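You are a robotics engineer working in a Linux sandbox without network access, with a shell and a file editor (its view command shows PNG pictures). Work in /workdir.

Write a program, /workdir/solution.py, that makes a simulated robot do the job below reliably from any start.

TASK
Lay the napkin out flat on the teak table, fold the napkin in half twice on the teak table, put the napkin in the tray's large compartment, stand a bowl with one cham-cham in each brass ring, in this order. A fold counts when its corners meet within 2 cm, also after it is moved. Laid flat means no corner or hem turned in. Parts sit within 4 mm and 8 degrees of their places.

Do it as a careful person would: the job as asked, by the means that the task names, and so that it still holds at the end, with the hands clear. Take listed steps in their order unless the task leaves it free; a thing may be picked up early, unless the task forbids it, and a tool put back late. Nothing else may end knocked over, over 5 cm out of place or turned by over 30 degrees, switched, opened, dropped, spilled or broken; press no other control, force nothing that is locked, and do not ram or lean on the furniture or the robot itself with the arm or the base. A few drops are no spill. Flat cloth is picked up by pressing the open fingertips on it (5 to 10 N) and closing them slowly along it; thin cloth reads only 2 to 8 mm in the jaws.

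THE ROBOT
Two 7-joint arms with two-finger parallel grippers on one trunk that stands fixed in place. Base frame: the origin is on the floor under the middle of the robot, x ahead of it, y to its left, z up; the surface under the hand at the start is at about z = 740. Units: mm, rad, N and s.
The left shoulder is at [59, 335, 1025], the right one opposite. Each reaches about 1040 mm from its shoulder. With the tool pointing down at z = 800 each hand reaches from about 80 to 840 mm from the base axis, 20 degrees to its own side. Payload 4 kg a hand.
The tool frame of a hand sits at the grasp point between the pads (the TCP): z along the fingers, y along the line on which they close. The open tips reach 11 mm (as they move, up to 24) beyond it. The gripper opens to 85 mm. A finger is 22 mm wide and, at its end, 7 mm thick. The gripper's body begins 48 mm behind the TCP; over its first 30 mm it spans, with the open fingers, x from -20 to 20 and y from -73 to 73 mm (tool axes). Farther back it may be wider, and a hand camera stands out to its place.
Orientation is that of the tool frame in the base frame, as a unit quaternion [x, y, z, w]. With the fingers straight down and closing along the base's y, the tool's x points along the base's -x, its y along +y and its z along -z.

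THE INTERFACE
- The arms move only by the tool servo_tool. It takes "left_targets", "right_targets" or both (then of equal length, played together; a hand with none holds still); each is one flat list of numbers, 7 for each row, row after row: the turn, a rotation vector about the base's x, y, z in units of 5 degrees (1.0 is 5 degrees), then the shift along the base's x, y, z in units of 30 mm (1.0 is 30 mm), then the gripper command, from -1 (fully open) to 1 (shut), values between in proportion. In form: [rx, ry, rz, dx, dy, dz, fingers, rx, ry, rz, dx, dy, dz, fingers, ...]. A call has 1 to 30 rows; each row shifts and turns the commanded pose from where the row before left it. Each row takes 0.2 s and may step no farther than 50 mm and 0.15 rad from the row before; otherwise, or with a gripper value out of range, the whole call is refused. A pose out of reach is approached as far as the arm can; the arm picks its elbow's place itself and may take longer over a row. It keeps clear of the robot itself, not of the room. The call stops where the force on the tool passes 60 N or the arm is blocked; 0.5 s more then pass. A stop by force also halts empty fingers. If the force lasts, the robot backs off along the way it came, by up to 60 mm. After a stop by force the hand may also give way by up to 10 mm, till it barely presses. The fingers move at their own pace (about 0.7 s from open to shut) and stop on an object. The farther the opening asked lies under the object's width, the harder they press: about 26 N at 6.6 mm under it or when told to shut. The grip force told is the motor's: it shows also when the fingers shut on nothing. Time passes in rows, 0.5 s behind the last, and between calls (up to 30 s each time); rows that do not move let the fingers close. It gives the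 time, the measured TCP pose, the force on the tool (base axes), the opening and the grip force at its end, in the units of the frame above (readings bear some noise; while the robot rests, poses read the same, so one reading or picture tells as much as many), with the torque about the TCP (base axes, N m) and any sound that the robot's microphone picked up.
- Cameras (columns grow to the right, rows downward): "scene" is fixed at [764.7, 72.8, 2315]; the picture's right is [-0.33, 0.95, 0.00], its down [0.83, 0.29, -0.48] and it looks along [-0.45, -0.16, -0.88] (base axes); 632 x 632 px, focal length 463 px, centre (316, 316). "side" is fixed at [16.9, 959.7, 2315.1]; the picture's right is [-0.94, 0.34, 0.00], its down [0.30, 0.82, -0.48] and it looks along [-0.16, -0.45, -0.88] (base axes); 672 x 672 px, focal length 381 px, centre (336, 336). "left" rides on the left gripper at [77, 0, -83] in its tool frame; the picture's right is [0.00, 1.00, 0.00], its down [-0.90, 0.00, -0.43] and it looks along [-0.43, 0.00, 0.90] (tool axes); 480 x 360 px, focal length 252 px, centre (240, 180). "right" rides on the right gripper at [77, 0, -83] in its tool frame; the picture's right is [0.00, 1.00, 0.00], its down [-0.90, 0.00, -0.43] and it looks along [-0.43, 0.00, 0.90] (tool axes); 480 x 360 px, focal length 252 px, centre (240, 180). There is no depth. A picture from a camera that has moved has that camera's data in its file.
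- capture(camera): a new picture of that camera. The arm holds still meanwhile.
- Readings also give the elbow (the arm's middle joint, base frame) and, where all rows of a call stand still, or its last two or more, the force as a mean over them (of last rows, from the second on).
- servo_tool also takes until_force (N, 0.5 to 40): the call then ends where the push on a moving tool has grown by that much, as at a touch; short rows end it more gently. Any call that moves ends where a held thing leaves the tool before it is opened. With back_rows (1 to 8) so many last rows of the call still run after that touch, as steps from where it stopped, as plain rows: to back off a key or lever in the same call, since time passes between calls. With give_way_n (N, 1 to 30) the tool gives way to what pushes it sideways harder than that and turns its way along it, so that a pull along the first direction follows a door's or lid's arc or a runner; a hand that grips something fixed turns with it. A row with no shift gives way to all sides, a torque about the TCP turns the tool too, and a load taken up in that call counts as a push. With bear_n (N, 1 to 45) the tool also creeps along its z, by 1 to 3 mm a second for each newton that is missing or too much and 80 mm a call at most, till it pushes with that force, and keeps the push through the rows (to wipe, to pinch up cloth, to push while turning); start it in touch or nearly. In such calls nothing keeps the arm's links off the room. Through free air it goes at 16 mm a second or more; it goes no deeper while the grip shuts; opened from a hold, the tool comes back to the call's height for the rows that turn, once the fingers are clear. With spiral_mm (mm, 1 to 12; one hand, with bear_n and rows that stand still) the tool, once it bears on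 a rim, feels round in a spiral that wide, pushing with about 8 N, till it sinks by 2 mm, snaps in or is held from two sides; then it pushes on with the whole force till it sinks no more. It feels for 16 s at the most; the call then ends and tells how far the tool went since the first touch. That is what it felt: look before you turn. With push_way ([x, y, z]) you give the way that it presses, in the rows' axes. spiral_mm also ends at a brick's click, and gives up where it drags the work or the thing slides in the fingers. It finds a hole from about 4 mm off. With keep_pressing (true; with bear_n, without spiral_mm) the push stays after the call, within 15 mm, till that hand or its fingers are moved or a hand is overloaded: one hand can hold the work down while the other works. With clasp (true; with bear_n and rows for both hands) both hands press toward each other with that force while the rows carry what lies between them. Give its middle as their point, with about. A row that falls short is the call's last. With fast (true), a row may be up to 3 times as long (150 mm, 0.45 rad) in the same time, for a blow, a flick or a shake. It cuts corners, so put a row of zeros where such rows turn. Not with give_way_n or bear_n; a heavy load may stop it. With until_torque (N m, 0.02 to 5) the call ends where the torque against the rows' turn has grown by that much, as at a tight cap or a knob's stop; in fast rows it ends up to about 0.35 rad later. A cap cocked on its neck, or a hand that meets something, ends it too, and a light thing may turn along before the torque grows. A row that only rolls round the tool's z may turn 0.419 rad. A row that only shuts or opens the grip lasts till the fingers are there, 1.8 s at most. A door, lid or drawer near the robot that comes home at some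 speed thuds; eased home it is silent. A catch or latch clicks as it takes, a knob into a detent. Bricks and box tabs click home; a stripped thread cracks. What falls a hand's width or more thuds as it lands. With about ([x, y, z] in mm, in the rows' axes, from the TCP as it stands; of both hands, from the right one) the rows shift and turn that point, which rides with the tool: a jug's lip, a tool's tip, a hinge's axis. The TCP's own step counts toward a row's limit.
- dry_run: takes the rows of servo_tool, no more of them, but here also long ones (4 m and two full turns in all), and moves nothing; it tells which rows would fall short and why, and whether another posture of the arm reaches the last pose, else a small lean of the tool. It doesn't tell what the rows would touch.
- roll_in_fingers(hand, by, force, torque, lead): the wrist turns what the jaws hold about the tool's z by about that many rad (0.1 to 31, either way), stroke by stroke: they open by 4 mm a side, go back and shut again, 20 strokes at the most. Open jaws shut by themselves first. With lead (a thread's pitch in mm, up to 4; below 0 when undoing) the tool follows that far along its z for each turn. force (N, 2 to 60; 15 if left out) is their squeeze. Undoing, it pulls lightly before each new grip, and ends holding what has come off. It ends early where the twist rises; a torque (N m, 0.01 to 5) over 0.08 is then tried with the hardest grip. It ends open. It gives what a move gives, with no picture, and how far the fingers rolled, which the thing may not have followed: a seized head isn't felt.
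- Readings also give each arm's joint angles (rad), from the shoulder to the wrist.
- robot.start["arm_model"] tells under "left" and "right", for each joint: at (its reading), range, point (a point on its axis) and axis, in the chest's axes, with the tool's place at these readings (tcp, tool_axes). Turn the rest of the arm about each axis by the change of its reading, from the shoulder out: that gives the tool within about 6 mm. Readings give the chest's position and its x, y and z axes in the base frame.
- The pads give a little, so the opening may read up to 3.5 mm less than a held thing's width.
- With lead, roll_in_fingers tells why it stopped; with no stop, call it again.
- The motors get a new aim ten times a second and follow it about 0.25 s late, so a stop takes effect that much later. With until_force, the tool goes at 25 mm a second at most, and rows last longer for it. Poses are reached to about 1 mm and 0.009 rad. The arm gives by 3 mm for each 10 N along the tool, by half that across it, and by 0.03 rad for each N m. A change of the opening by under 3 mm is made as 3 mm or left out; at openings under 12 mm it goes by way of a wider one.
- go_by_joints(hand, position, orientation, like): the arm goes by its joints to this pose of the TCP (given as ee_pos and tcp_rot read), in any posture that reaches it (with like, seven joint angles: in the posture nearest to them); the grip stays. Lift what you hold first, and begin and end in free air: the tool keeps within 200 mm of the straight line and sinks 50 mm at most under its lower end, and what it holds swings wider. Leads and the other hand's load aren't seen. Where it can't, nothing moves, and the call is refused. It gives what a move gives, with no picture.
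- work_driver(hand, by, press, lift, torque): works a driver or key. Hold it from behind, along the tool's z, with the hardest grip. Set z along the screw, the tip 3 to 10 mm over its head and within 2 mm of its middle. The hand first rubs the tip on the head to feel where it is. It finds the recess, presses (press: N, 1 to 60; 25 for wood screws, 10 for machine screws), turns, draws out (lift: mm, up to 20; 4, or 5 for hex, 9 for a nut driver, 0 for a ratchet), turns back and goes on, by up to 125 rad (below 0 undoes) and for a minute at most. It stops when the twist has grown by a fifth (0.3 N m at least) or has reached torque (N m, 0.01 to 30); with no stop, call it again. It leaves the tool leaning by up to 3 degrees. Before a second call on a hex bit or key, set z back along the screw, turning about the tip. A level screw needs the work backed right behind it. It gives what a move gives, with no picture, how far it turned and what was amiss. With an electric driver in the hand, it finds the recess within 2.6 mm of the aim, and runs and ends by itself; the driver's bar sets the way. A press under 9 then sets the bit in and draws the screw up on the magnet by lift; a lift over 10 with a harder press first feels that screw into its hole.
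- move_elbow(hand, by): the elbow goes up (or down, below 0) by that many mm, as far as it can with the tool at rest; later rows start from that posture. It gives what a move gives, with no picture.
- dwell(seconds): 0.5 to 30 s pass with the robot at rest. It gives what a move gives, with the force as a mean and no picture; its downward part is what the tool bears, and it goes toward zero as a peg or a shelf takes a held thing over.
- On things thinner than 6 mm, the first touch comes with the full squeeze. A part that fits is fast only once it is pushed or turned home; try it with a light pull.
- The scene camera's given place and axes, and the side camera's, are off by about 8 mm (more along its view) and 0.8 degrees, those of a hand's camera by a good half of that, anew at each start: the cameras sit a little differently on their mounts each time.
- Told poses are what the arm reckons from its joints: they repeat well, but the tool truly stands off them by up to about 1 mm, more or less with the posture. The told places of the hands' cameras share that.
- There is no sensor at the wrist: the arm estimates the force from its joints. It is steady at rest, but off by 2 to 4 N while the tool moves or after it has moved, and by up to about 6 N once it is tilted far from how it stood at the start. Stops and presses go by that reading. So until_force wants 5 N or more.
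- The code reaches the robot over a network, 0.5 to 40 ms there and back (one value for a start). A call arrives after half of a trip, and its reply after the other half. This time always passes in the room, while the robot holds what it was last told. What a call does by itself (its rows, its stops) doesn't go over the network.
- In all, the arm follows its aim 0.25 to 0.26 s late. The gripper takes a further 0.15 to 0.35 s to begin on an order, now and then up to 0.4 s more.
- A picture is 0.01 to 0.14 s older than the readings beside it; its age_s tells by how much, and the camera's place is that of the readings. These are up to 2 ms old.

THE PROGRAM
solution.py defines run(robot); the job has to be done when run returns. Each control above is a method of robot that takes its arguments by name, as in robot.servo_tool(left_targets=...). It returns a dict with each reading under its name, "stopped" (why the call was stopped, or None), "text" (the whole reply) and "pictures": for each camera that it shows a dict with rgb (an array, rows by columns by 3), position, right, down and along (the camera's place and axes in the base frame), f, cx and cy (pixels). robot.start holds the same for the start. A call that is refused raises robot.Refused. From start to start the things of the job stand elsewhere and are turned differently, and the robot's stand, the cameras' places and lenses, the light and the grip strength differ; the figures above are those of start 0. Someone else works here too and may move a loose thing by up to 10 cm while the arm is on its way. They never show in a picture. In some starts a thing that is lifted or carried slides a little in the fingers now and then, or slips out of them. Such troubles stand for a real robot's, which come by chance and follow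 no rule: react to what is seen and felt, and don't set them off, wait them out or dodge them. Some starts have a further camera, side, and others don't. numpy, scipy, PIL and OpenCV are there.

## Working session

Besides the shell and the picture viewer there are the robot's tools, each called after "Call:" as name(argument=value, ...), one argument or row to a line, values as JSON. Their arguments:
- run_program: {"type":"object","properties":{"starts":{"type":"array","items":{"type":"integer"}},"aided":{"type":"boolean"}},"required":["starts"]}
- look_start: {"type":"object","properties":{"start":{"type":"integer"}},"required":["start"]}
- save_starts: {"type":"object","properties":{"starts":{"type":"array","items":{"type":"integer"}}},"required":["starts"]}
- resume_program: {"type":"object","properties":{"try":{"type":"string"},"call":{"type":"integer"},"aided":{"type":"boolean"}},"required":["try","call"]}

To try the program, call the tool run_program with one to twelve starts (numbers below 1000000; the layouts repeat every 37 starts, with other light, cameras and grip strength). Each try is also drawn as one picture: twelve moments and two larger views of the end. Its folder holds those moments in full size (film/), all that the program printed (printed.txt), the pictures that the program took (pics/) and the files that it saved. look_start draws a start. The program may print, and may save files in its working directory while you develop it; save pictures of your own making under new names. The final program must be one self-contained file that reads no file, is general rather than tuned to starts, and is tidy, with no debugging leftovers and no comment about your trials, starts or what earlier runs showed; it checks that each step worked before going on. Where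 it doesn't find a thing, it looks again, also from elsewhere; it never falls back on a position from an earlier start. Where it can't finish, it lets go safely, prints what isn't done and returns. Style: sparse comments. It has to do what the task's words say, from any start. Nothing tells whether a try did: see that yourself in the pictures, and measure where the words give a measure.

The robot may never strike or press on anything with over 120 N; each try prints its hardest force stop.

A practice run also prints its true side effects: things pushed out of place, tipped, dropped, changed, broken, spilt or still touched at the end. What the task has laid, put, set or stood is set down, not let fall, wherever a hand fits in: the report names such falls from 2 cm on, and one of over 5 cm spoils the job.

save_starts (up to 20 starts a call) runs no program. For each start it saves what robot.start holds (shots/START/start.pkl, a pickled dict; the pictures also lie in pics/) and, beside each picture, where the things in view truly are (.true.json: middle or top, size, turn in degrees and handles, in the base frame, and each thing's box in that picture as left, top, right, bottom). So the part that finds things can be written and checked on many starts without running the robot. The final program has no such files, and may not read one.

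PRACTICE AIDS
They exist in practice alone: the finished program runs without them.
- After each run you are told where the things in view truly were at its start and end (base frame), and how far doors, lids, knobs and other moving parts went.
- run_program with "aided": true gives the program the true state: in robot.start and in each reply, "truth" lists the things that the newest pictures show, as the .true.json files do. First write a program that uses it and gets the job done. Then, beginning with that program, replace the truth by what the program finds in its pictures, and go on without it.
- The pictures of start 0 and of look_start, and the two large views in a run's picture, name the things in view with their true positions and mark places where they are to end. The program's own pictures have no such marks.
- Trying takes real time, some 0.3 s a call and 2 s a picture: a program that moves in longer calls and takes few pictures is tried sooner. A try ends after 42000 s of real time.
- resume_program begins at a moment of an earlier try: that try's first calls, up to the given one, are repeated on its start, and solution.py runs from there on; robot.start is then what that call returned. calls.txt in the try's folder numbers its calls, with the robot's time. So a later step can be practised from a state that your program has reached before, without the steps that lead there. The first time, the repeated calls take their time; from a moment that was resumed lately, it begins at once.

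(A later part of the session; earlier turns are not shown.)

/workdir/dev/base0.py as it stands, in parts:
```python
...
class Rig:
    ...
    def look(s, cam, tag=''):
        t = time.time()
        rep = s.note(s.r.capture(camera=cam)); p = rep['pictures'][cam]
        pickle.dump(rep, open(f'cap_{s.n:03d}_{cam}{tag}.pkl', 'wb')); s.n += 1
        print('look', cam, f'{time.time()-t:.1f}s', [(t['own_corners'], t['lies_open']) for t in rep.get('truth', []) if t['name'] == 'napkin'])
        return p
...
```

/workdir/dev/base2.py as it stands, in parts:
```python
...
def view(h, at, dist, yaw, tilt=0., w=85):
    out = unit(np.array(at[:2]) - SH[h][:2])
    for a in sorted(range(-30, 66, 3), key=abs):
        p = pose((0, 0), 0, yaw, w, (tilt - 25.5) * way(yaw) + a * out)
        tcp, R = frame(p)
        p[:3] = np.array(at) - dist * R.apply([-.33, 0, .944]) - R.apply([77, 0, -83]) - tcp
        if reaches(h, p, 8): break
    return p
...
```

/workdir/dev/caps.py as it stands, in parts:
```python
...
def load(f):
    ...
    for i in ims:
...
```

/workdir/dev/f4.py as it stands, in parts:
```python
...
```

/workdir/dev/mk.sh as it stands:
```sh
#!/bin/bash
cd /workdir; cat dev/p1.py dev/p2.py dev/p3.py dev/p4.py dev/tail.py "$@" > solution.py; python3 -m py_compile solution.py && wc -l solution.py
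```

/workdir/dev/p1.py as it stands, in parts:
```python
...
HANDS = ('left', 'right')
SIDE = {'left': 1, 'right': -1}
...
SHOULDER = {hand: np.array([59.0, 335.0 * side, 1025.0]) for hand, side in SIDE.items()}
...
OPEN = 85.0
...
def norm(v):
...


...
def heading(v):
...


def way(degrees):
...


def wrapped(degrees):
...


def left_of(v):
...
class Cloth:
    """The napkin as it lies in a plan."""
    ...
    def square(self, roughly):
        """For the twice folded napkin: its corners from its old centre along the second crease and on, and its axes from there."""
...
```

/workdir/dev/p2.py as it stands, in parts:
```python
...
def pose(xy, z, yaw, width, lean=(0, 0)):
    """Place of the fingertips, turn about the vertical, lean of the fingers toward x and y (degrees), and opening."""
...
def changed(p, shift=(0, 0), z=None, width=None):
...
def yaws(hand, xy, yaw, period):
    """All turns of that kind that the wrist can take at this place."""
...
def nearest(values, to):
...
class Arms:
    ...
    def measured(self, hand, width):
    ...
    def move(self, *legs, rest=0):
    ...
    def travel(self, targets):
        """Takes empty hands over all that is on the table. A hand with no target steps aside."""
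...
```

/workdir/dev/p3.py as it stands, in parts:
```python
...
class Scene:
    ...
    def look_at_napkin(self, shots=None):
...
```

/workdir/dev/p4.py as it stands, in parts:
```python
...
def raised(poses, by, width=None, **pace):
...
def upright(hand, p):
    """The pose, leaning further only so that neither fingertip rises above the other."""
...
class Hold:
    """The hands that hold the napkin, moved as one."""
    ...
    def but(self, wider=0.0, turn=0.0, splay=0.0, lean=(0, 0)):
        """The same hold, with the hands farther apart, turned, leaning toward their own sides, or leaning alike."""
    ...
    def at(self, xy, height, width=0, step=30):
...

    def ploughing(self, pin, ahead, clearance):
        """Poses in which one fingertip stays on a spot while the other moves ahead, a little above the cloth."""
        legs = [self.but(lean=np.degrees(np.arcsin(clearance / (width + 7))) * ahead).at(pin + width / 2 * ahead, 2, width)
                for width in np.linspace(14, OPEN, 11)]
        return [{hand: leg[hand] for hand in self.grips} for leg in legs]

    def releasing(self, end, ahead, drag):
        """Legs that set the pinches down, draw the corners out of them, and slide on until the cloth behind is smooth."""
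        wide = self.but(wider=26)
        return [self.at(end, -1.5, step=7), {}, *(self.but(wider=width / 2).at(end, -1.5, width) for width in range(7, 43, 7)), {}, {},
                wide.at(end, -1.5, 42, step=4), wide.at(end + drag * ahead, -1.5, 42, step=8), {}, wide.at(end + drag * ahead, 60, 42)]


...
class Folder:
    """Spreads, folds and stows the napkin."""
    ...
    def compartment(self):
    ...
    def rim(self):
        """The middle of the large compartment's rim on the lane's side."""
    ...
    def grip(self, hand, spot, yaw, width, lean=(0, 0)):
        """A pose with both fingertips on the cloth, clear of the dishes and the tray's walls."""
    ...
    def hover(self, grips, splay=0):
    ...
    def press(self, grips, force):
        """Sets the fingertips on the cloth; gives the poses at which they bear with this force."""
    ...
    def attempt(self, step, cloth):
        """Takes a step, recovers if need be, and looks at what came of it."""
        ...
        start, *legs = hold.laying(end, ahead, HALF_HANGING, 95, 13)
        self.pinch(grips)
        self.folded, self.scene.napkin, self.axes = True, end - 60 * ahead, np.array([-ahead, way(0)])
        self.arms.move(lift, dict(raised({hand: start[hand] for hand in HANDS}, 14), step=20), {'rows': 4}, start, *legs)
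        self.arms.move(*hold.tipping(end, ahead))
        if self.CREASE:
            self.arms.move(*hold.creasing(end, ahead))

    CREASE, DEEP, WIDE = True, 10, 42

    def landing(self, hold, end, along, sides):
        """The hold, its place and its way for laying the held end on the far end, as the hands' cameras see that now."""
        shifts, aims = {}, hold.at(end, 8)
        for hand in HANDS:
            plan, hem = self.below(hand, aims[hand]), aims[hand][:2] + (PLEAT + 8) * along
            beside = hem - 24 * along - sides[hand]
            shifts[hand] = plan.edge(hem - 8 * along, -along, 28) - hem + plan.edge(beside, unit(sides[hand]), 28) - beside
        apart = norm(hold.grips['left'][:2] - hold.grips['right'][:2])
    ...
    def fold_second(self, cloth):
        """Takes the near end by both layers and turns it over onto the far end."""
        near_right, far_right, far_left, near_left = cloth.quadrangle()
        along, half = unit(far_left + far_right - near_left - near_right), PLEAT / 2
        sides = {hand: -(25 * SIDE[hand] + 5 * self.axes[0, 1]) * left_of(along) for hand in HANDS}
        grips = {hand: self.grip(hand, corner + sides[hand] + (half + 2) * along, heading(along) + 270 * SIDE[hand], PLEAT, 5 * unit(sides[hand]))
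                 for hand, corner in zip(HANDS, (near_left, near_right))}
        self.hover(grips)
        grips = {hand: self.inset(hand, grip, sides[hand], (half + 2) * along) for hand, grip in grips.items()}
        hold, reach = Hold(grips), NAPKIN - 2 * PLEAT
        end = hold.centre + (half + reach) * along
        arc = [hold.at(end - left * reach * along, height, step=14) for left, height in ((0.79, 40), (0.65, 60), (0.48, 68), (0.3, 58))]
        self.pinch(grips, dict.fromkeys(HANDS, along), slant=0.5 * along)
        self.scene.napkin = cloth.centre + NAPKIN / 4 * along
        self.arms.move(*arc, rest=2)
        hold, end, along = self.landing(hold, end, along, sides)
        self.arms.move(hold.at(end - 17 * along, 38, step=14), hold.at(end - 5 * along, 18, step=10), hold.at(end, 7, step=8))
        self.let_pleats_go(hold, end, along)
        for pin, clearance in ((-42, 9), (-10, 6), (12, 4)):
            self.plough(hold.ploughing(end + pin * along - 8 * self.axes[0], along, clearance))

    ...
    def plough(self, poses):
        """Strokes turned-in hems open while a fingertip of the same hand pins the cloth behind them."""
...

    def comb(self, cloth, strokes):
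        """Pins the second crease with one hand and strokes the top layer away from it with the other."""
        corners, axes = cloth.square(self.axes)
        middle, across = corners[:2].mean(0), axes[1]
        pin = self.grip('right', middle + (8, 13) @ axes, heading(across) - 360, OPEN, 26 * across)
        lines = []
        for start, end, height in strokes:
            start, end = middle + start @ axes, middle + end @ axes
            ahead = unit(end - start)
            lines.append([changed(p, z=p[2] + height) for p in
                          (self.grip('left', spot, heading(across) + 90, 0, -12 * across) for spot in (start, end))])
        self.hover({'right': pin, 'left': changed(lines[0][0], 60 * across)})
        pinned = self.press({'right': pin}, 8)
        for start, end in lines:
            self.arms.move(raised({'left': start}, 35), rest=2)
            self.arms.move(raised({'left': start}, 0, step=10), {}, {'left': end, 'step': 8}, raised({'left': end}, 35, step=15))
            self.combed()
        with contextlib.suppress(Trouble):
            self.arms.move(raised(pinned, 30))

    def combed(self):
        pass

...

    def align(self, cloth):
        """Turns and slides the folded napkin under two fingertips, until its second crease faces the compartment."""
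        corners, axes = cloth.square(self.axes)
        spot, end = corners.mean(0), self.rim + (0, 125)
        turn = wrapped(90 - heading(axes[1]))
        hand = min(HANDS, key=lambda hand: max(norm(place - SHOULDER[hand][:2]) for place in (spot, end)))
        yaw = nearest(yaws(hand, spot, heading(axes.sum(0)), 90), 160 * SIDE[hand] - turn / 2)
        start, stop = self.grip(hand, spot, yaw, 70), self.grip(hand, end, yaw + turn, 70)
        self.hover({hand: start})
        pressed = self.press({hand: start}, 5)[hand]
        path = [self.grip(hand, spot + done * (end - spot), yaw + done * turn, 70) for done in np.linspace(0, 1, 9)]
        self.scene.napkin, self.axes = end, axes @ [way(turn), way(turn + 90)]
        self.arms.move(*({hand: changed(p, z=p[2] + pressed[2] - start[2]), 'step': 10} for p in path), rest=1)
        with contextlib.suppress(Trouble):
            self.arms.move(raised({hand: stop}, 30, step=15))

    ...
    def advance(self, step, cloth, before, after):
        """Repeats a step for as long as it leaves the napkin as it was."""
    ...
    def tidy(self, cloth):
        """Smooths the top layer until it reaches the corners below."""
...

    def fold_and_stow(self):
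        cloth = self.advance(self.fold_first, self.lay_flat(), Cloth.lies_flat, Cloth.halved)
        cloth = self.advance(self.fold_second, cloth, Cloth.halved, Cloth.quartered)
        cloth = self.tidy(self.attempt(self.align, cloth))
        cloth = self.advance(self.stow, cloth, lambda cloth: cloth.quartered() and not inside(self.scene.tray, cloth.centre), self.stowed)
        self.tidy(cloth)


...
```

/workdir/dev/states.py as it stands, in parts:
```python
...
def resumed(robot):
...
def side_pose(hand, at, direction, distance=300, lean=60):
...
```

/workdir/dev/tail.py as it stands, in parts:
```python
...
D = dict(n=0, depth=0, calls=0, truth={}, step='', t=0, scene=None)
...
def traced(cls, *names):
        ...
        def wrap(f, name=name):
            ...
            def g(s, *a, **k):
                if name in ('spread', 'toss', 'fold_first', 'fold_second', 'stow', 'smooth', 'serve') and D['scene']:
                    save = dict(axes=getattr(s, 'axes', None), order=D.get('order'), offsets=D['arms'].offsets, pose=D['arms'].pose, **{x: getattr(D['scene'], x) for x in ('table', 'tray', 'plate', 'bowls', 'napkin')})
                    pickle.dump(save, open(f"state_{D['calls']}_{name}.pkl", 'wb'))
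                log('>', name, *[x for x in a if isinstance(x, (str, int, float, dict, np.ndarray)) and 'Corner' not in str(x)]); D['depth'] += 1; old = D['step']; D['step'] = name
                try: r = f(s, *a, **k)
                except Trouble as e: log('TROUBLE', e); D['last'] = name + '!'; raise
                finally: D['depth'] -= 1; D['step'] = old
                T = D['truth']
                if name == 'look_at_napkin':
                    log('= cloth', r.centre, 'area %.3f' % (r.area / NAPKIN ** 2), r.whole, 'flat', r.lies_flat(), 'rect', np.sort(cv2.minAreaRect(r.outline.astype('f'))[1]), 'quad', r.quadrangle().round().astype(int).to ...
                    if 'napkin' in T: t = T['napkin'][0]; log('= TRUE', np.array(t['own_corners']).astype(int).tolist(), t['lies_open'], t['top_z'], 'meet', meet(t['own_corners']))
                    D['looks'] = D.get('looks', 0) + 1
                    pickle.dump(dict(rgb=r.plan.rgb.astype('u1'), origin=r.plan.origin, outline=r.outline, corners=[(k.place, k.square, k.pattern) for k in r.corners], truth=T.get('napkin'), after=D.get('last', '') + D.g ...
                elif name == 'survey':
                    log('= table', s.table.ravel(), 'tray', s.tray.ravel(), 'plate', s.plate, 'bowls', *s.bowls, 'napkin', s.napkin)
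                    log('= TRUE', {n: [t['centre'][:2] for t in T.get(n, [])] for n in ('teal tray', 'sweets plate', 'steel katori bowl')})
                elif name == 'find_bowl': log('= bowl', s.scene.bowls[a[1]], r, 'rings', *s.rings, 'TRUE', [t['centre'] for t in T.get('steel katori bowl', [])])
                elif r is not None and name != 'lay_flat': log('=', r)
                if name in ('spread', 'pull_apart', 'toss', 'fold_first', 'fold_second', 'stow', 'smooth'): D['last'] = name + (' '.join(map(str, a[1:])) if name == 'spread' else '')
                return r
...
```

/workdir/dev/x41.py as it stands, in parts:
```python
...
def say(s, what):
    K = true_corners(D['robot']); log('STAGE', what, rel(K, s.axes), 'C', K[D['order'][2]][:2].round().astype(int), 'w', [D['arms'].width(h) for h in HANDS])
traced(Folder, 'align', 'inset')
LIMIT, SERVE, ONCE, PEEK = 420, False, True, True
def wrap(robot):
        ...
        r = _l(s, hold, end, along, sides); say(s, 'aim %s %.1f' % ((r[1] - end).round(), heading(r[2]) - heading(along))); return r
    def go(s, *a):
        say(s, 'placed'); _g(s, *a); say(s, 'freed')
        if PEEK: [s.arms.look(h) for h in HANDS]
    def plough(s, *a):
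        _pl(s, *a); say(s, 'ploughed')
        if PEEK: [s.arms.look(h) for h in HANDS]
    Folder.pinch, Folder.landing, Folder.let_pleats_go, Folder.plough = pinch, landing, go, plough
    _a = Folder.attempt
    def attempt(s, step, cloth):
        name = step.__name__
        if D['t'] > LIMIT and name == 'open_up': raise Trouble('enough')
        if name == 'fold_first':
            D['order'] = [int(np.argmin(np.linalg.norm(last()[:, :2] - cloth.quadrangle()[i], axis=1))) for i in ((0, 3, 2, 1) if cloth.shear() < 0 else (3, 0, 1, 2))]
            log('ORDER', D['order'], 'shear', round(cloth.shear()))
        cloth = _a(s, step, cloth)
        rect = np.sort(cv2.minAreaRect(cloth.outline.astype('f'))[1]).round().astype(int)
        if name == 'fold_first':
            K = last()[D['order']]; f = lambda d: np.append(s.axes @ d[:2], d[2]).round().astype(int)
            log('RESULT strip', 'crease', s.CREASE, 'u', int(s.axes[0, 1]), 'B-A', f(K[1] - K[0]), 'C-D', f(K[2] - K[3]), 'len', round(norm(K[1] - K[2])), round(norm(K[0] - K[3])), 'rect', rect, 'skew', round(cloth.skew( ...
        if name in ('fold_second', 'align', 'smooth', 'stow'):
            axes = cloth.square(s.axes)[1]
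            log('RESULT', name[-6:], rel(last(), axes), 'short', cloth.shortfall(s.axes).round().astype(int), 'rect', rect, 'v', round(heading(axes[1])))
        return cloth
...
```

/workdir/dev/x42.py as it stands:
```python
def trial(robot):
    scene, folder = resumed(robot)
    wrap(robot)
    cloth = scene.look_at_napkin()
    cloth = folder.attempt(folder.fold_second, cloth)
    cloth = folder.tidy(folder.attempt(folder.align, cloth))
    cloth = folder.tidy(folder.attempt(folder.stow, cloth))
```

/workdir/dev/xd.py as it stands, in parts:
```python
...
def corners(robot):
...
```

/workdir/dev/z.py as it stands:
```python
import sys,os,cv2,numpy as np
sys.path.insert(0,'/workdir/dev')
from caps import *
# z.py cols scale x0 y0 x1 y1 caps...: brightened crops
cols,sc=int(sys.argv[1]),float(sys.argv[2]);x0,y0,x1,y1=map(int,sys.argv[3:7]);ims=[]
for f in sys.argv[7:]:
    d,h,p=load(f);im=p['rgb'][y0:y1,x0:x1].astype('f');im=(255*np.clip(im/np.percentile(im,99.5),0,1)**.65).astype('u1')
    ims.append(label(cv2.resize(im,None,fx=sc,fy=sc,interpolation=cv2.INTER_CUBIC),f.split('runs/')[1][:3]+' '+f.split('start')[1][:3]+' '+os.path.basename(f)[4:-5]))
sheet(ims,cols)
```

```bash
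cd /workdir; d=runs/097_start788; grep -hE 'STAGE|RESULT|TROUB|Error|servo' $d/log.txt | sed 's/^ *//' | cut -c1-130 | tail -42; python3 dev/z.py 4 1 60 20 420 300 $d/cap_*left_comb.pkl $d/cap_*stow.pkl $(ls $d/cap_*look*.pkl | tail -2)
```

```text
STAGE pressing max 14  A [7 0] B [10  4] D [-4  6] z [2 1 1 0] C [ 563 -101] w [0.0, 84.0]
#8 servo 232.3 l [ 564.4 -111.6  804.6] F[-1.4 -2.6 -0.7] w0.0/18.9  
STAGE pressed 12 2 max 24  A [ 5 -5] B [11  4] D [-4  6] z [20  7  1  1] C [ 563 -101] w [0.0, 84.0]
#11 servo 233.5 l [ 564.  -111.5  864.5] F[-0.5 -0.8 -1.1] w0.0/19.4 r [ 300.8 -620.5 1041.2] F[ 0.8 -2.2 -1.4] w84.0/0.0  
#12 servo 235.2 l [ 564.9 -141.2  865.4] F[-1.  -1.6  0. ] w0.0/19.3 r [ 300.8 -620.5 1041.2] F[ 0.3 -1.9 -1. ] w84.0/0.1  
#13 servo 241.8 l [ 564.4 -112.   766.5] F[-1.2  0.1  5.2] w0.0/19.0  
#14 servo 243.1 l [ 564.4 -112.   766.5] F[-1.1  0.   5.1] w0.0/18.9  
STAGE pressing max 15  A [8 1] B [10  4] D [-5  6] z [2 1 1 0] C [ 563 -101] w [0.0, 84.0]
#16 servo 245.1 l [ 564.4 -111.1  805.2] F[ 0.1 -1.2  1. ] w0.0/19.1  
STAGE pressed 12 25 max 24  A [ 5 -5] B [11  4] D [-4  6] z [20  7  1  1] C [ 563 -101] w [0.0, 84.0]
#19 servo 246.1 l [ 563.5 -111.6  864.1] F[-0.3  1.7 -0.5] w0.0/19.3 r [ 299.5 -619.8 1041.4] F[ 0.5 -1.2 -1.8] w84.0/0.1  
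#20 servo 247.1 l [ 563.4 -149.5  863.8] F[-0.7  0.  -0.7] w0.0/18.9 r [ 299.7 -619.6 1041.4] F[ 0.3 -1.  -1.2] w84.0/0.0  
#21 servo 253.6 l [ 565.3 -119.8  766.6] F[-1.  -0.6  3.9] w0.0/19.7  
#22 servo 255.0 l [ 565.3 -119.8  766.6] F[-0.9 -0.5  3.9] w0.0/19.6  
STAGE pressing max 15  A [8 0] B [10  4] D [-4  6] z [6 2 1 0] C [ 563 -101] w [0.0, 84.0]
#24 servo 256.9 l [ 564.8 -119.7  806. ] F[-0.6 -0.3 -0.5] w0.0/18.9  
STAGE pressed 20 25 max 24  A [ 5 -5] B [11  4] D [-4  6] z [20  7  1  1] C [ 563 -101] w [0.0, 84.0]
#27 servo 257.9 l [ 564.5 -119.7  863.2] F[-0.9 -0.8  1.2] w0.0/19.3 r [ 300.1 -620.5 1041.3] F[ 0.1 -1.  -1.2] w84.0/0.1  
#28 servo 258.9 l [ 563.8 -135.4  863.3] F[-0.7  0.1 -1.6] w0.0/18.9 r [ 300.  -620.4 1041.4] F[ 0.  -0.9 -1.3] w84.0/0.1  
#29 servo 265.4 l [ 565.1 -105.7  766.3] F[-1.7 -1.4  4.7] w0.0/19.6  
#30 servo 266.8 l [ 565.1 -105.7  766.3] F[-1.7 -1.4  4.7] w0.0/19.1  
STAGE pressing max 15  A [8 0] B [11  4] D [-4  6] z [2 1 1 0] C [ 563 -101] w [0.0, 84.0]
#32 servo 268.8 l [ 564.4 -105.9  805.2] F[-0.6 -0.5 -1.8] w0.0/19.5  
STAGE pressed 6 25 max 24  A [ 5 -5] B [11  4] D [-4  6] z [20  7  1  1] C [ 563 -101] w [0.0, 84.0]
#35 servo 269.8 l [ 564.1 -105.8  863.6] F[ 0.  -0.8  0.3] w0.0/19.4 r [ 300.1 -620.2 1041.4] F[ 0.1 -1.  -1.4] w84.0/0.0  
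#36 servo 273.0 l [634.2 -17.9 984.7] F[-1.8 -1.8  0.4] w85.2/0.0 r [ 633.7 -330.1  984.5] F[ 1.1  0.  -0.8] w84.0/0.1  
#39 servo 278.7 l [ 611.8 -117.3  856.2] F[-2.3 -0.9  1.2] w72.1/0.0 r [ 639.9 -243.4  862.8] F[ 2.  -1.9 -1.7] w43.5/0.1  
#41 servo 280.1 l [ 612.3 -116.5  785.5] F[-1.8 -0.3 -0.2] w72.1/0.0  
#42 servo 282.2 l [ 613.  -117.   760.2] F[-2.1 -2.2  3.3] w70.0/2.0  
#43 servo 283.5 r [ 640.5 -244.3  789.3] F[ 0.1 -1.1 -1. ] w43.5/0.1  
#44 servo 285.6 r [ 639.4 -242.7  764. ] F[-0.9 -0.4  4.7] w41.7/0.9  
#45 servo 287.9 r [ 641.4 -223.9  766. ] F[ 1.  -3.1  3.4] w2.0/21.8  
#46 servo 288.9 r [ 640.  -223.5  770.8] F[ 0.2 -1.  -2. ] w2.0/21.3  
#47 servo 289.8 r [ 640.  -223.3  788.3] F[ 0.6 -0.9 -1.5] w2.0/21.7  
STAGE stow held max 17  A [ 7 -1] B [10  4] D [-5  6] z [9 3 1 0] C [ 564 -102] w [69.5, 2.0]
#50 servo 290.8 l [ 612.5 -117.1  786. ] F[-1.7 -0.6  0.8] w68.9/0.1  
#51 servo 292.1 l [614.4   3.1 856. ] F[-1.6 -1.7  1.1] w69.2/0.1  
#52 servo 296.9 r [ 643.8 -476.4  779. ] F[ 1.2 -0.4  0. ] w2.0/21.6  
#53 servo 300.0 r [ 643.4 -498.5  834.9] F[ 0.3 -0.8 -2.1] w24.0/0.0  
#54 servo 300.7 l [614.8   3.1 855.9] F[-2.9 -0.5  1.3] w69.2/0.0 r [ 643.1 -498.5  863.9] F[ 0.3  0.4 -2.2] w24.0/0.1  
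#55 servo 306.3 l [ 600.6 -207.9  969.9] F[-2.1 -1.2  2.4] w84.8/0.1 r [ 636.6 -556.8  984.5] F[ 0.5 -0.4 -1.6] w85.2/0.2  
RESULT stow max 41  A [  9 -32] B [7 5] D [-2  3] z [24  9  5  5] short [0 0] rect [169 173] v 87
```

View /workdir/dev/t.png

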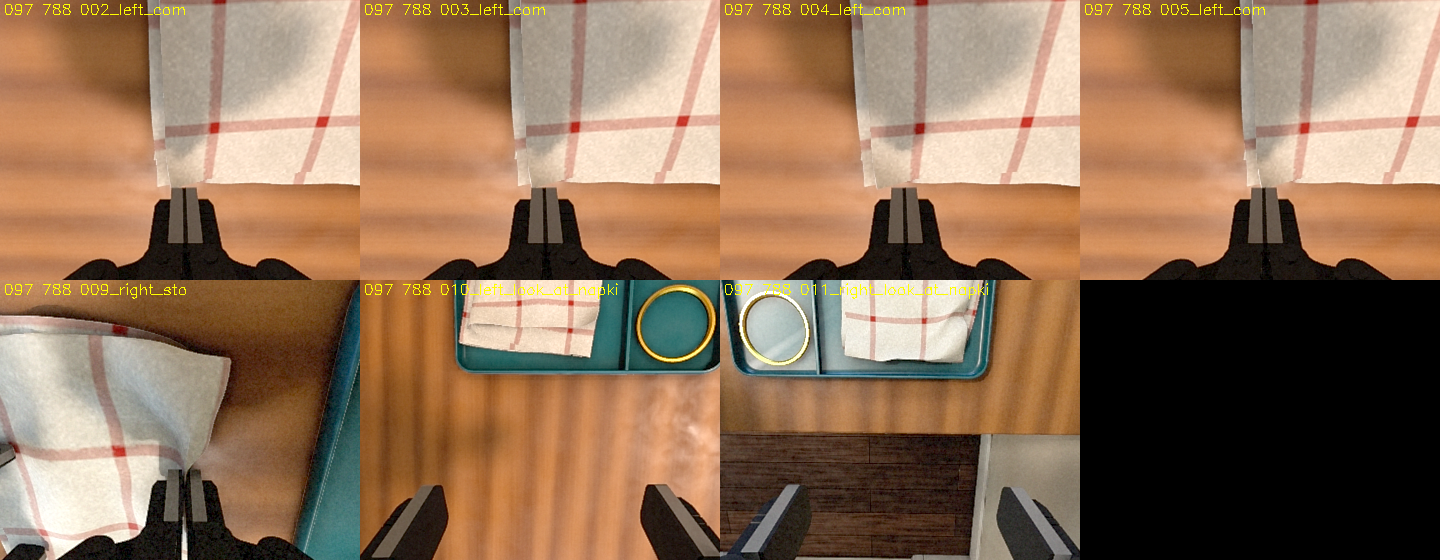

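```bash
cd /workdir; cat > dev/x43.py <<'E'
def trial(robot):
    scene, folder = resumed(robot)
    wrap(robot)
    s, arms = folder, folder.arms
    cloth = scene.look_at_napkin()
    corners, s.axes = cloth.square(folder.axes); across = s.axes[1]
    say(folder, 'before')
    D['step'] = 'comb'
    first = True
    for side, back, rows in ((12, 43, 15), (33, 43, 15), (54, 43, 15), (12, 62, 10)):
        spot = corners[2] - (side, back) @ s.axes
        p = s.grip('left', spot, heading(across) + 90, 0)
        if first: s.hover({'left': p})
        first = False
        arms.move(raised({'left': p}, 30), raised({'left': p}, 6, step=12), raised({'left': p}, -3, step=4), rest=rows)
        say(s, 'pressing')
        arms.move(raised({'left': p}, 30, step=12), rest=3)
        say(s, 'pressed %d %d' % (side, back))
    arms.travel({'left': side_pose('left', np.append(corners[2], 745), 0, 170, 55) if 0 else view('left', np.append(corners[2] - (20, 20) @ s.axes, 745), 150, 180)}); arms.look('left')
    def combed(s):
        say(s, 'combed'); s.arms.look('left')
    Folder.combed = combed
    s.comb(cloth, [((65, 60), (65, 150), 0), ((40, 60), (40, 150), -1), ((65, 60), (65, 150), -1.5)])
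E
dev/mk.sh dev/states.py dev/x41.py dev/x43.py
```

```text
1719 solution.py
```

Call:
resume_program(
  try="096_start788",
  call=137,
  aided=true,
)

```text
start 788: the program ran to its end; ended at 287 s after 42 calls; force stops 0; side effects: none; picture: runs/098_start788/film.png
truly, at the start (base frame, mm): napkin middle [628.0, -114.0, 765.0], its own corners [[734.0, -132.0, 741.0], [714.0, -39.0, 741.0], [588.0, -22.0, 742.0], [547.0, -219.0, 741.0]], 29% lying open; teak table top [683.0, -92.0, 740.0], turned 90.0 degrees; tray's large compartment top [634.0, -400.0, 744.0], turned 90.0 degrees; steel katori bowl middle [517.0, 344.0, 754.0], turned -40.0 degrees; coconut cham-cham middle [727.0, 205.0, 755.0], turned -154.0 degrees; steel katori bowl middle [482.0, 144.0, 754.0], turned -150.0 degrees; coconut cham-cham middle [751.0, 156.0, 755.0], turned -154.0 degrees; sweets plate middle [739.0, 181.0, 748.0], turned 116.0 degrees; teal tray middle [583.0, -400.0, 749.0], turned -90.0 degrees; large brass crown middle [605.0, 505.0, 747.0], turned -90.0 degrees; chrome bezel middle [715.0, 472.0, 743.0], turned -90.0 degrees
truly, at the end (base frame, mm): napkin middle [662.0, -114.0, 743.0], its own corners [[686.0, -15.0, 741.0], [685.0, -15.0, 741.0], [684.0, -7.0, 753.0], [677.0, -22.0, 761.0]], 26% lying open; teak table top [683.0, -92.0, 740.0], turned 90.0 degrees; tray's large compartment top [634.0, -400.0, 744.0], turned 90.0 degrees; steel katori bowl middle [517.0, 344.0, 754.0], turned -40.0 degrees; coconut cham-cham middle [727.0, 205.0, 755.0], turned -154.0 degrees; steel katori bowl middle [482.0, 144.0, 754.0], turned -150.0 degrees; coconut cham-cham middle [751.0, 156.0, 755.0], turned -154.0 degrees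; teal tray middle [583.0, -400.0, 749.0], turned -90.0 degrees; sweets plate middle [739.0, 181.0, 748.0], turned 116.0 degrees
```

```bash
cd /workdir; d=runs/098_start788; grep -hE 'STAGE|RESULT|TROUB|Error' $d/log.txt | sed 's/^ *//' | cut -c1-130 | tail -42; python3 dev/z.py 4 1 60 20 420 300 $d/cap_*left_comb.pkl
```

```text
STAGE before max 25  A [ 4 -6] B [10  4] D [-5  6] z [21  9  1  1] C [ 562 -101] w [85.2, 84.0]
STAGE pressing max 23  A [ 5 -6] B [11  3] D [-4  6] z [19  8  1  1] C [ 563 -101] w [0.0, 84.0]
STAGE pressed 12 43 max 24  A [ 3 -5] B [10  4] D [-5  6] z [21  8  1  1] C [ 562 -101] w [0.0, 84.0]
STAGE pressing max 23  A [ 5 -5] B [10  3] D [-4  6] z [19  8  1  1] C [ 563 -101] w [0.0, 84.0]
STAGE pressed 33 43 max 24  A [ 4 -5] B [11  4] D [-4  6] z [21  8  1  1] C [ 563 -101] w [0.0, 84.0]
STAGE pressing max 26  A [ 3 -7] B [10  3] D [-5  6] z [22 10  1  1] C [ 563 -101] w [0.0, 84.0]
STAGE pressed 54 43 max 25  A [ 4 -6] B [10  4] D [-5  6] z [21  8  1  1] C [ 563 -101] w [0.0, 84.0]
STAGE pressing max 24  A [ 5 -5] B [10  4] D [-5  7] z [19  9  1  1] C [ 563 -102] w [0.0, 84.0]
STAGE pressed 12 62 max 25  A [ 4 -6] B [10  3] D [-4  6] z [21  8  1  1] C [ 563 -101] w [0.0, 84.0]
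STAGE combed max 24  A [  1 -10] B [8 4] D [-3  2] z [21 11  1  1] C [596 -75] w [0.0, 84.3]
STAGE combed max 23  A [  3 -10] B [4 7] D [-2  0] z [21 11  1  1] C [624 -47] w [0.0, 84.0]
STAGE combed max 23  A [ 8 -7] B [1 8] D [-1  0] z [21 13  1  1] C [685 -15] w [0.0, 84.0]
```

View /workdir/dev/t.png

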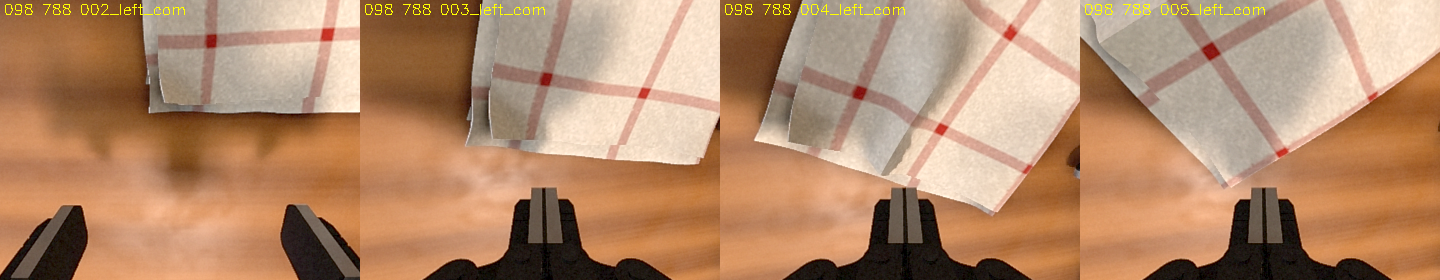

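```bash
cd /workdir; cat dev/t29.py | head -30; cat > dev/t30.py <<'E'
import sys
exec(open('/workdir/dev/p1.py').read()+open('/workdir/dev/p2.py').read()+open('/workdir/dev/p3.py').read()+open('/workdir/dev/p4.py').read())
import pickle,glob,json
T=set()
for f in glob.glob('/workdir/shots/*/pics/*scene.true.json'):
    for t in json.load(open(f)) if isinstance(json.load(open(f)),list) else json.load(open(f))['things']:
        if t['name']=='teak table': T.add(tuple(int(round(v)) for v in (t.get('centre') or t.get('top'))[:2]))
for c in sorted(T):
    out=[]
    for dx in (0,-40,-80):
        x,y=c[0]-49+dx,c[1]-203+47
        r=[]
        for hand,xy,yaw,lean in (('right',(x,y+13),-270,26),('left',(x+20,y+50),270,-12),('left',(x+20,y+165),270,-12)):
            try: p=upright(hand,pose(xy,745,yaw,85,(0,lean))); r.append(int(p[5]))
            except Trouble: r.append(None)
        out.append(r)
    print(c,out)
E
python3 dev/t30.py
```

```text
exec(open('/workdir/dev/t17.py').read().split('_fold=Folder.fold')[0])
np.set_printoptions(precision=0,suppress=True)
tables=set()
for k in range(37):
    d=json.load(open(glob.glob(f'/workdir/shots/{k}/pics/*scene*.true.json')[0]));d=d if isinstance(d,list) else d['things']
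    tables|={tuple((t.get('centre') or t.get('top'))[:2]) for t in d if t['name']=='teak table'}
class P:
    def edge(s,p,*a): return p
for c,sh in itertools.product(sorted(tables),(-1,1)):
    Rect.shear=lambda s:sh
    c=np.array(c);arms=FakeArms();sc=Scene(arms);sc.table=c+np.outer((-.5,.5),TABLE_SIZE);sc.tray=c+(-100,-308)+np.outer((-.5,.5),TRAY_SIZE);sc.plate=c+(60,-203+343+70);sc.bowls=[c+(-200,-203+370+38)]
    arms.wall=sc.table[1,0]+5;f=Folder(sc,None);f.centred=lambda h,g:g;f.below=lambda *a:P();o=[];flat=Rect(f.middle,155,155);f.stretch=lambda half,xy,h:by_corners(114)
    for name,job in dict(f1=lambda:f.fold_first(flat),f2=lambda:f.fold_second(Rect(sc.napkin,158,80)),al=lambda:f.align(Rect(sc.napkin,80,80)),sm=lambda:f.smooth(Rect(sc.napkin,80,80)),st=lambda:f.stow(Rect(sc.napkin,80,80)),sm2=lambda:f.smooth(Rect(sc.napkin,80,80))).items():
        arms.travel({h:view(h,np.array([f.middle[0],f.lane+95*sd,TABLE]),340,90*sd) for h,sd in SIDE.items()});arms.reset()
        try: job();o.append(f'{name} l{arms.lean:.0f}/{arms.low:.0f} g{arms.gap:.0f}'+(f' STEP{arms.step:.0f}' if arms.step>49.5 else '')+(f' FAR{arms.bad:.0f}' if arms.bad>726 else ''))
        except Exception as t: o.append(name+' X '+str(t)[-24:])
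    print(c,sh,'|'.join(o))
(483, -92) [[26, -12, -12], [26, -12, -12], [26, -12, -12]]
(483, -42) [[26, -12, -12], [26, -12, -12], [26, -12, -12]]
(483, 8) [[26, -12, -12], [26, -12, -12], [26, -12, -12]]
(483, 58) [[26, -12, -12], [26, -12, -12], [26, -12, -12]]
(533, -242) [[26, -24, -12], [26, -18, -12], [26, -14, -12]]
(533, -42) [[26, -12, -12], [26, -12, -12], [26, -12, -12]]
(533, 8) [[26, -12, -12], [26, -12, -12], [26, -12, -12]]
(533, 58) [[26, -12, -12], [26, -12, -12], [26, -12, -12]]
(583, -142) [[26, -14, -12], [26, -12, -12], [26, -12, -12]]
(583, -92) [[26, -12, -12], [26, -12, -12], [26, -12, -12]]
(583, -42) [[26, -12, -12], [26, -12, -12], [26, -12, -12]]
(633, -142) [[26, -22, -12], [26, -14, -12], [26, -12, -12]]
(633, -92) [[26, -14, -12], [26, -12, -12], [26, -12, -12]]
(633, -42) [[26, -12, -12], [26, -12, -12], [26, -12, -12]]
(683, -92) [[26, -26, -12], [26, -16, -12], [26, -12, -12]]
(683, 8) [[26, -12, -12], [26, -12, -12], [26, -12, -12]]
(683, 208) [[26, -12, -12], [26, -12, -12], [26, -12, -12]]
(683, 308) [[26, -12, -12], [26, -12, -12], [26, -12, -12]]
(733, -142) [[26, None, -30], [26, -40, -16], [26, -28, -12]]
```

```bash
cd /workdir; python3 - <<'E'
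s=open('dev/p4.py').read()
a=s.index("    def comb(self"); b=s.index("    def combed(self")
s=s[:a]+'''    def comb(self, cloth):
        """Pins the second crease with one hand and strokes the turned-in hems open with the other."""
        corners, axes = cloth.square(self.axes)
        middle, across = corners[:2].mean(0), axes[1]
        pin = self.grip('right', middle + 19 * across, heading(across) - 360, OPEN, 26 * across)
        strokes = [[raised({'left': self.grip('left', middle + place @ axes, heading(across) + 180, OPEN, -14 * across)}, height)
                    for place in ((first, 47), (last, 150))] for first, last, height in self.STROKES]
        self.hover({'right': pin, 'left': changed(strokes[0][0]['left'], 60 * across)})
        pinned = self.press({'right': pin}, 11)
        for start, end in strokes:
            self.arms.move(raised(start, 35), rest=2)
            self.arms.move(raised(start, 0, step=10), {}, dict(end, step=8), raised(end, 35, step=15))
            self.combed()
        with contextlib.suppress(Trouble):
            self.arms.move(raised(pinned, 30))

    STROKES = (0, 0, 4.5), (0, 22, 3.5), (20, 22, 3.5), (-10, -22, 3.5)

'''+s[b:]
a=s.index("    def align(self"); b=s.index("        start, stop = self.grip(hand, spot, yaw, 70)")
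s=s[:a]+'''    def align(self, cloth, farthest=np.inf):
        """Turns and slides the folded napkin under two fingertips, until its second crease faces the compartment."""
        corners, axes = cloth.square(self.axes)
        spot, end = corners[:2].mean(0) + 34 * axes[1], np.array([min(farthest, self.rim[0]), self.rim[1] + 81])
        turn = wrapped(90 - heading(axes[1]))
        hand = min(HANDS, key=lambda hand: max(norm(place - SHOULDER[hand][:2]) for place in (spot, end)))
        yaw = nearest(yaws(hand, spot, heading(axes[1]), 180), {'left': 270, 'right': -90}[hand] - turn)
'''+s[b:]
s=s.replace("self.scene.napkin, self.axes = end, axes @","self.scene.napkin, self.axes = end + (0, 45), axes @")
s=s.replace("""        for pin, clearance in ((-42, 9), (-10, 6), (12, 4)):
""","""        for pin, clearance in self.PLOUGHS:
""").replace("    CREASE, DEEP, WIDE = True, 10, 42\n","    CREASE, DEEP, WIDE, PLOUGHS = True, 10, 42, ()\n")
s=s.replace("""        cloth = self.tidy(self.attempt(self.align, cloth))
""","""        cloth = self.finish(cloth)
""")
s=s.replace("""    def fold_and_stow(self):""","""    def finish(self, cloth):
        def align(cloth):
            self.align(cloth, 635)
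        cloth = self.attempt(self.comb, self.attempt(align, cloth))
        corners, axes = cloth.square(self.axes)
        if abs(axes[1, 0]) > 0.12 or abs(corners.mean(0)[0] - self.rim[0]) > 18:
            cloth = self.attempt(self.align, cloth)
        return self.tidy(cloth)

    def fold_and_stow(self):""")
s=s.replace("cloth = self.advance(self.fold_second, cloth, Cloth.halved, Cloth.quartered)","cloth = self.advance(self.fold_second, cloth, Cloth.halved, Cloth.quartered)")
open('dev/p4.py','w').write(s)
s=open('dev/x41.py').read()
s=s.replace("    _a = Folder.attempt","""    def combed(s):
        say(s, 'combed')
        if PEEK: s.arms.look('left')
    Folder.combed = combed
    _a = Folder.attempt""").replace("('fold_second', 'align', 'smooth', 'stow'):","('fold_second', 'align', 'smooth', 'stow', 'comb'):").replace("traced(Folder, 'align', 'inset')","traced(Folder, 'align', 'inset', 'comb')")
open('dev/x41.py','w').write(s)
s=open('dev/tail.py').read()
s=s.replace("'fold_second', 'stow', 'smooth', 'serve') and","'fold_second', 'stow', 'smooth', 'serve', 'comb') and").replace("'fold_second', 'stow', 'smooth'): D['last']","'fold_second', 'stow', 'smooth', 'comb', 'align'): D['last']")
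open('dev/tail.py','w').write(s)
E
sed -i 's/cloth = folder.tidy(folder.attempt(folder.align, cloth))/cloth = folder.finish(cloth)/' dev/x42.py
python3 dev/emb.py runs/095_start783/state_53_fold_second.pkl; dev/mk.sh dev/states.py dev/x41.py dev/x42.py
```

```text
1714 solution.py
```

Call:
resume_program(
  try="095_start783",
  call=53,
  aided=true,
)

```text
start 783: the program ran to its end; ended at 234 s after 79 calls; force stops 0; side effects: none; picture: runs/099_start783/film.png
truly, at the start (base frame, mm): napkin middle [579.0, -140.0, 762.0], its own corners [[669.0, -194.0, 741.0], [622.0, -101.0, 741.0], [579.0, -38.0, 741.0], [483.0, -230.0, 741.0]], 28% lying open; teak table top [633.0, -142.0, 740.0], turned 90.0 degrees; tray's large compartment top [584.0, -450.0, 744.0], turned 90.0 degrees; steel katori bowl middle [438.0, 217.0, 754.0], turned 112.0 degrees; coconut cham-cham middle [629.0, 178.0, 755.0], turned 150.0 degrees; steel katori bowl middle [406.0, 80.0, 754.0], turned -24.0 degrees; coconut cham-cham middle [601.0, 130.0, 755.0], turned 150.0 degrees; sweets plate middle [615.0, 154.0, 748.0], turned 60.0 degrees; teal tray middle [533.0, -450.0, 749.0], turned -90.0 degrees; large brass crown middle [555.0, 455.0, 747.0], turned -90.0 degrees; chrome bezel middle [665.0, 422.0, 743.0], turned -90.0 degrees; stove knob middle [755.0, 425.0, 751.0], turned -55.0 degrees
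truly, at the end (base frame, mm): napkin middle [584.0, -466.0, 749.0], its own corners [[515.0, -382.0, 745.0], [514.0, -393.0, 745.0], [504.0, -389.0, 751.0], [573.0, -399.0, 749.0]], 26% lying open; teak table top [633.0, -142.0, 740.0], turned 90.0 degrees; tray's large compartment top [584.0, -450.0, 744.0], turned 90.0 degrees; steel katori bowl middle [438.0, 217.0, 754.0], turned 112.0 degrees; coconut cham-cham middle [629.0, 178.0, 755.0], turned 150.0 degrees; steel katori bowl middle [406.0, 80.0, 754.0], turned -24.0 degrees; coconut cham-cham middle [601.0, 130.0, 755.0], turned 150.0 degrees; teal tray middle [533.0, -450.0, 749.0], turned -90.0 degrees
Trying again: a hand fell short
```

```bash
cd /workdir; d=runs/099_start783; grep -hE 'STAGE|RESULT|TROUB|Error' $d/log.txt | sed 's/^ *//' | cut -c1-130 | tail -42; python3 dev/z.py 4 0.9 40 0 440 300 $d/cap_*left_comb.pkl $(ls $d/cap_*left_look*.pkl | tail -4)
```

```text
STAGE aim [-2.  1.] -0.4 max 145  A [  -7 -122] B [  -3 -123] D [-1  9] z [59 60  2  1] C [ 668 -143] w [3.2, 9.9]
STAGE placed max 87  A [ -5 -77] B [ -1 -78] D [-1  9] z [7 8 2 1] C [ 669 -142] w [3.2, 9.9]
STAGE freed max 85  A [ -4 -76] B [  0 -61] D [-1  9] z [ 5 10  2  1] C [ 669 -142] w [30.4, 30.1]
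RESULT second max 85  A [ -1 -76] B [  2 -61] D [-1  9] z [ 5 10  2  1] short [0 9] rect [158 168] v 2
RESULT align max 86  A [  0 -77] B [  4 -62] D [-1  9] z [5 9 2 1] short [0 8] rect [164 165] v 86
TROUBLE a hand fell short
RESULT comb max 65  A [-53   0] B [12  7] D [-1  9] z [7 6 1 1] short [0 0] rect [165 170] v 85
RESULT align max 65  A [-53  -1] B [11  7] D [-2  9] z [7 7 1 1] short [0 0] rect [163 168] v 89
STAGE stow held max 65  A [-53  -4] B [11  8] D [-2 10] z [6 2 1 0] C [ 520 -151] w [70.1, 2.9]
RESULT stow max 70  A [-59  -2] B [10  3] D [ 0 11] z [ 9 11  5  5] short [0 5] rect [154 172] v 86Traceback (most recent call last):
  File "/workdir/dev/z.py", line 7, in <module>
    d,h,p=load(f);im=p['rgb'][y0:y1,x0:x1].astype('f');im=(255*np.clip(im/np.percentile(im,99.5),0,1)**.65).astype('u1')
          ~~~~^^^
  File "/workdir/dev/caps.py", line 3, in load
    d=pickle.load(open(f,'rb'));h=os.path.basename(f).split('_')[2].split('.')[0];return d,h,d['pictures'][h]
                  ~~~~^^^^^^^^
FileNotFoundError: [Errno 2] No such file or directory: 'runs/099_start783/cap_*left_comb.pkl'
```

View /workdir/dev/t.png

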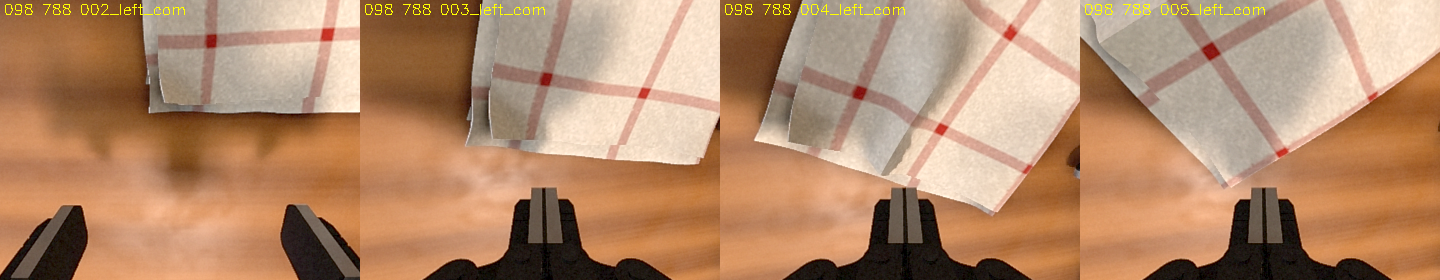

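```bash
cd /workdir; d=runs/099_start783; awk '/> comb/{f=1} f' $d/log.txt | cut -c1-220 | head -16; python3 dev/f4.py 4 380 'align|comb|stow|second' "$d" 110; python3 dev/z.py 4 0.9 40 0 440 300 $(ls $d/cap_*left_look*.pkl | tail -5| head -4) $(ls $d/cap_*right_look*.pkl | tail -5 | head -4); ls $d/state*
```

```text
> comb
 #40 servo 164.2 l [ 590.  -182.9  850.4] F[-1.2  0.1 -0.4] w85.1/0.0 r [ 582.5 -280.1  850.8] F[-0.2  0.4  1.8] w85.1/0.0  
 #41 servo 165.6 r [ 580.7 -279.7  780.5] F[-0.6  0.9  1.3] w85.1/0.0  
 #42 servo 167.1 r [ 582.  -278.9  756.8] F[-1.1  0.4  8.2] w86.1/1.1  
 #43 servo 168.4 l [ 583.4 -242.8  795.5] F[-1.6  0.3 -0.8] w85.1/0.0  
 #44 servo 173.2 l [ 585.4 -152.1  793.5] F[ -0.1 -14.1  -4.7] w84.5/0.0  
 TROUBLE a hand fell short
> put_back
> let_go
> look_at_napkin
 #45 servo 174.3 l [ 587.4 -149.6  853.1] F[ -1.3 -10.4  -2.5] w84.8/0.0 r [ 579.4 -269.8  850.7] F[ 1.4 11.4  1.3] w84.5/0.0  
 #46 servo 179.8 l [596.2 -47.5 986.1] F[-0.3  1.1 -0.2] w85.1/0.1 r [ 590.5 -370.3  985.3] F[0.3 1.3 0.2] w85.1/0.0  
 #47 cap_014_left_look_at_napkin.pkl
 #48 cap_015_right_look_at_napkin.pkl
= cloth [ 621.  -238.9] area 0.267 True flat False rect [164.6 169.9] quad [[536, -308], [691, -328], [711, -166], [543, -156]] [([536, -301], 0.77, -0.06), ([697, -320], 0.94, -0.12), ([713, -174], 0.95, 0.34), ([543, -
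= TRUE [[558, -156, 741], [556, -165, 741], [545, -157, 746], [609, -170, 747]] 0.26 768.0 meet [9, 14, 65, 53, 14, 54]
runs/099_start783/state_39_comb.pkl
runs/099_start783/state_3_fold_second.pkl
runs/099_start783/state_57_stow.pkl
```

View /workdir/dev/t.png

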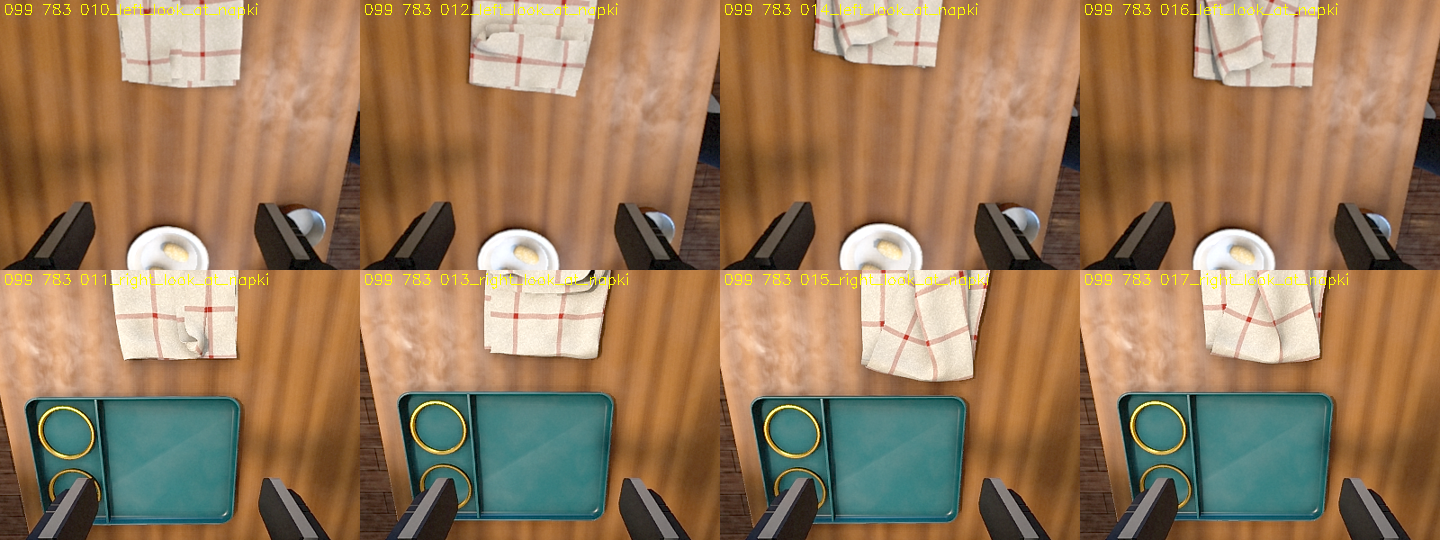

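```bash
cd /workdir
python3 - <<'E'
s=open('dev/p4.py').read()
a=s.index("    def ploughing(self"); b=s.index("    def releasing(self")
s=s[:a]+'''    def ploughing(self, pin, ahead, clearances):
        """Poses in which one fingertip stays on a spot while the other moves ahead, a little above the cloth."""
        widths = np.linspace(14, OPEN, 16)
        leans = np.degrees(np.arcsin(np.interp(widths, (14, 45, OPEN), clearances) / (widths + 7)))
        legs = [self.but(lean=lean * ahead).at(pin + width / 2 * ahead, 2, width) for width, lean in zip(widths, leans)]
        return [{hand: leg[hand] for hand in self.grips} for leg in legs]

'''+s[b:]
s=s.replace('''        for pin, clearance in self.PLOUGHS:
            self.plough(hold.ploughing(end + pin * along - 8 * self.axes[0], along, clearance))
''','''        self.open_hems(hold, end, along)

    def open_hems(self, hold, end, along):
        for pin, wider, shift, clearances in self.PLOUGHS:
            self.plough(hold.but(wider=wider).ploughing(end + pin * along + shift * self.axes[0], along, clearances))
''').replace("CREASE, DEEP, WIDE, PLOUGHS = True, 10, 42, ()","CREASE, DEEP, WIDE = True, 10, 42\n    PLOUGHS = (-34, 8, 2, (1.5, 2.5, 11)), (-12, 8, 2, (2, 5, 8)), (10, 2, -2, (4, 5, 5))")
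a=s.index("    def finish(self"); b=s.index("    def fold_and_stow")
s=s[:a]+"    def finish(self, cloth):\n        return self.tidy(self.attempt(self.align, cloth))\n\n"+s[b:]
open('dev/p4.py','w').write(s)
E
cat > dev/x44.py <<'E'
def trial(robot):
    scene, s = resumed(robot)
    wrap(robot); arms = s.arms; D['step'] = 'fold_second'
    arms.pose = {h: arms.measured(h, 30) for h in HANDS}
    along = way(arms.pose['left'][3] - 270)
    hold = Hold({h: pose(p, 0, p[3], 0, 5 * SIDE[h] * -left_of(along)) for h, p in arms.pose.items()})
    end = hold.centre - 45 * along + 8 * s.axes[0] * 0
    scene.napkin = end; say(s, 'before')
    s.open_hems(hold, end, along)
    D['last'] = 'fold_second'
    cloth = s.attempt(s.align, scene.look_at_napkin())
E
for s in 783 788 792; do grep -B2 'STAGE freed' runs/095_start$s/log.txt | grep servo | cut -c1-30; done
python3 dev/emb.py runs/095_start78[38]/state_*_fold_second.pkl runs/095_start792/state_*_fold_second.pkl; dev/mk.sh dev/states.py dev/x41.py dev/x44.py
```

```text
 #73 servo 130.1 l [ 636.2 -15
 #69 servo 123.0 l [ 687.1 -10
 #80 servo 137.8 l [588.1 -73.
1717 solution.py
```

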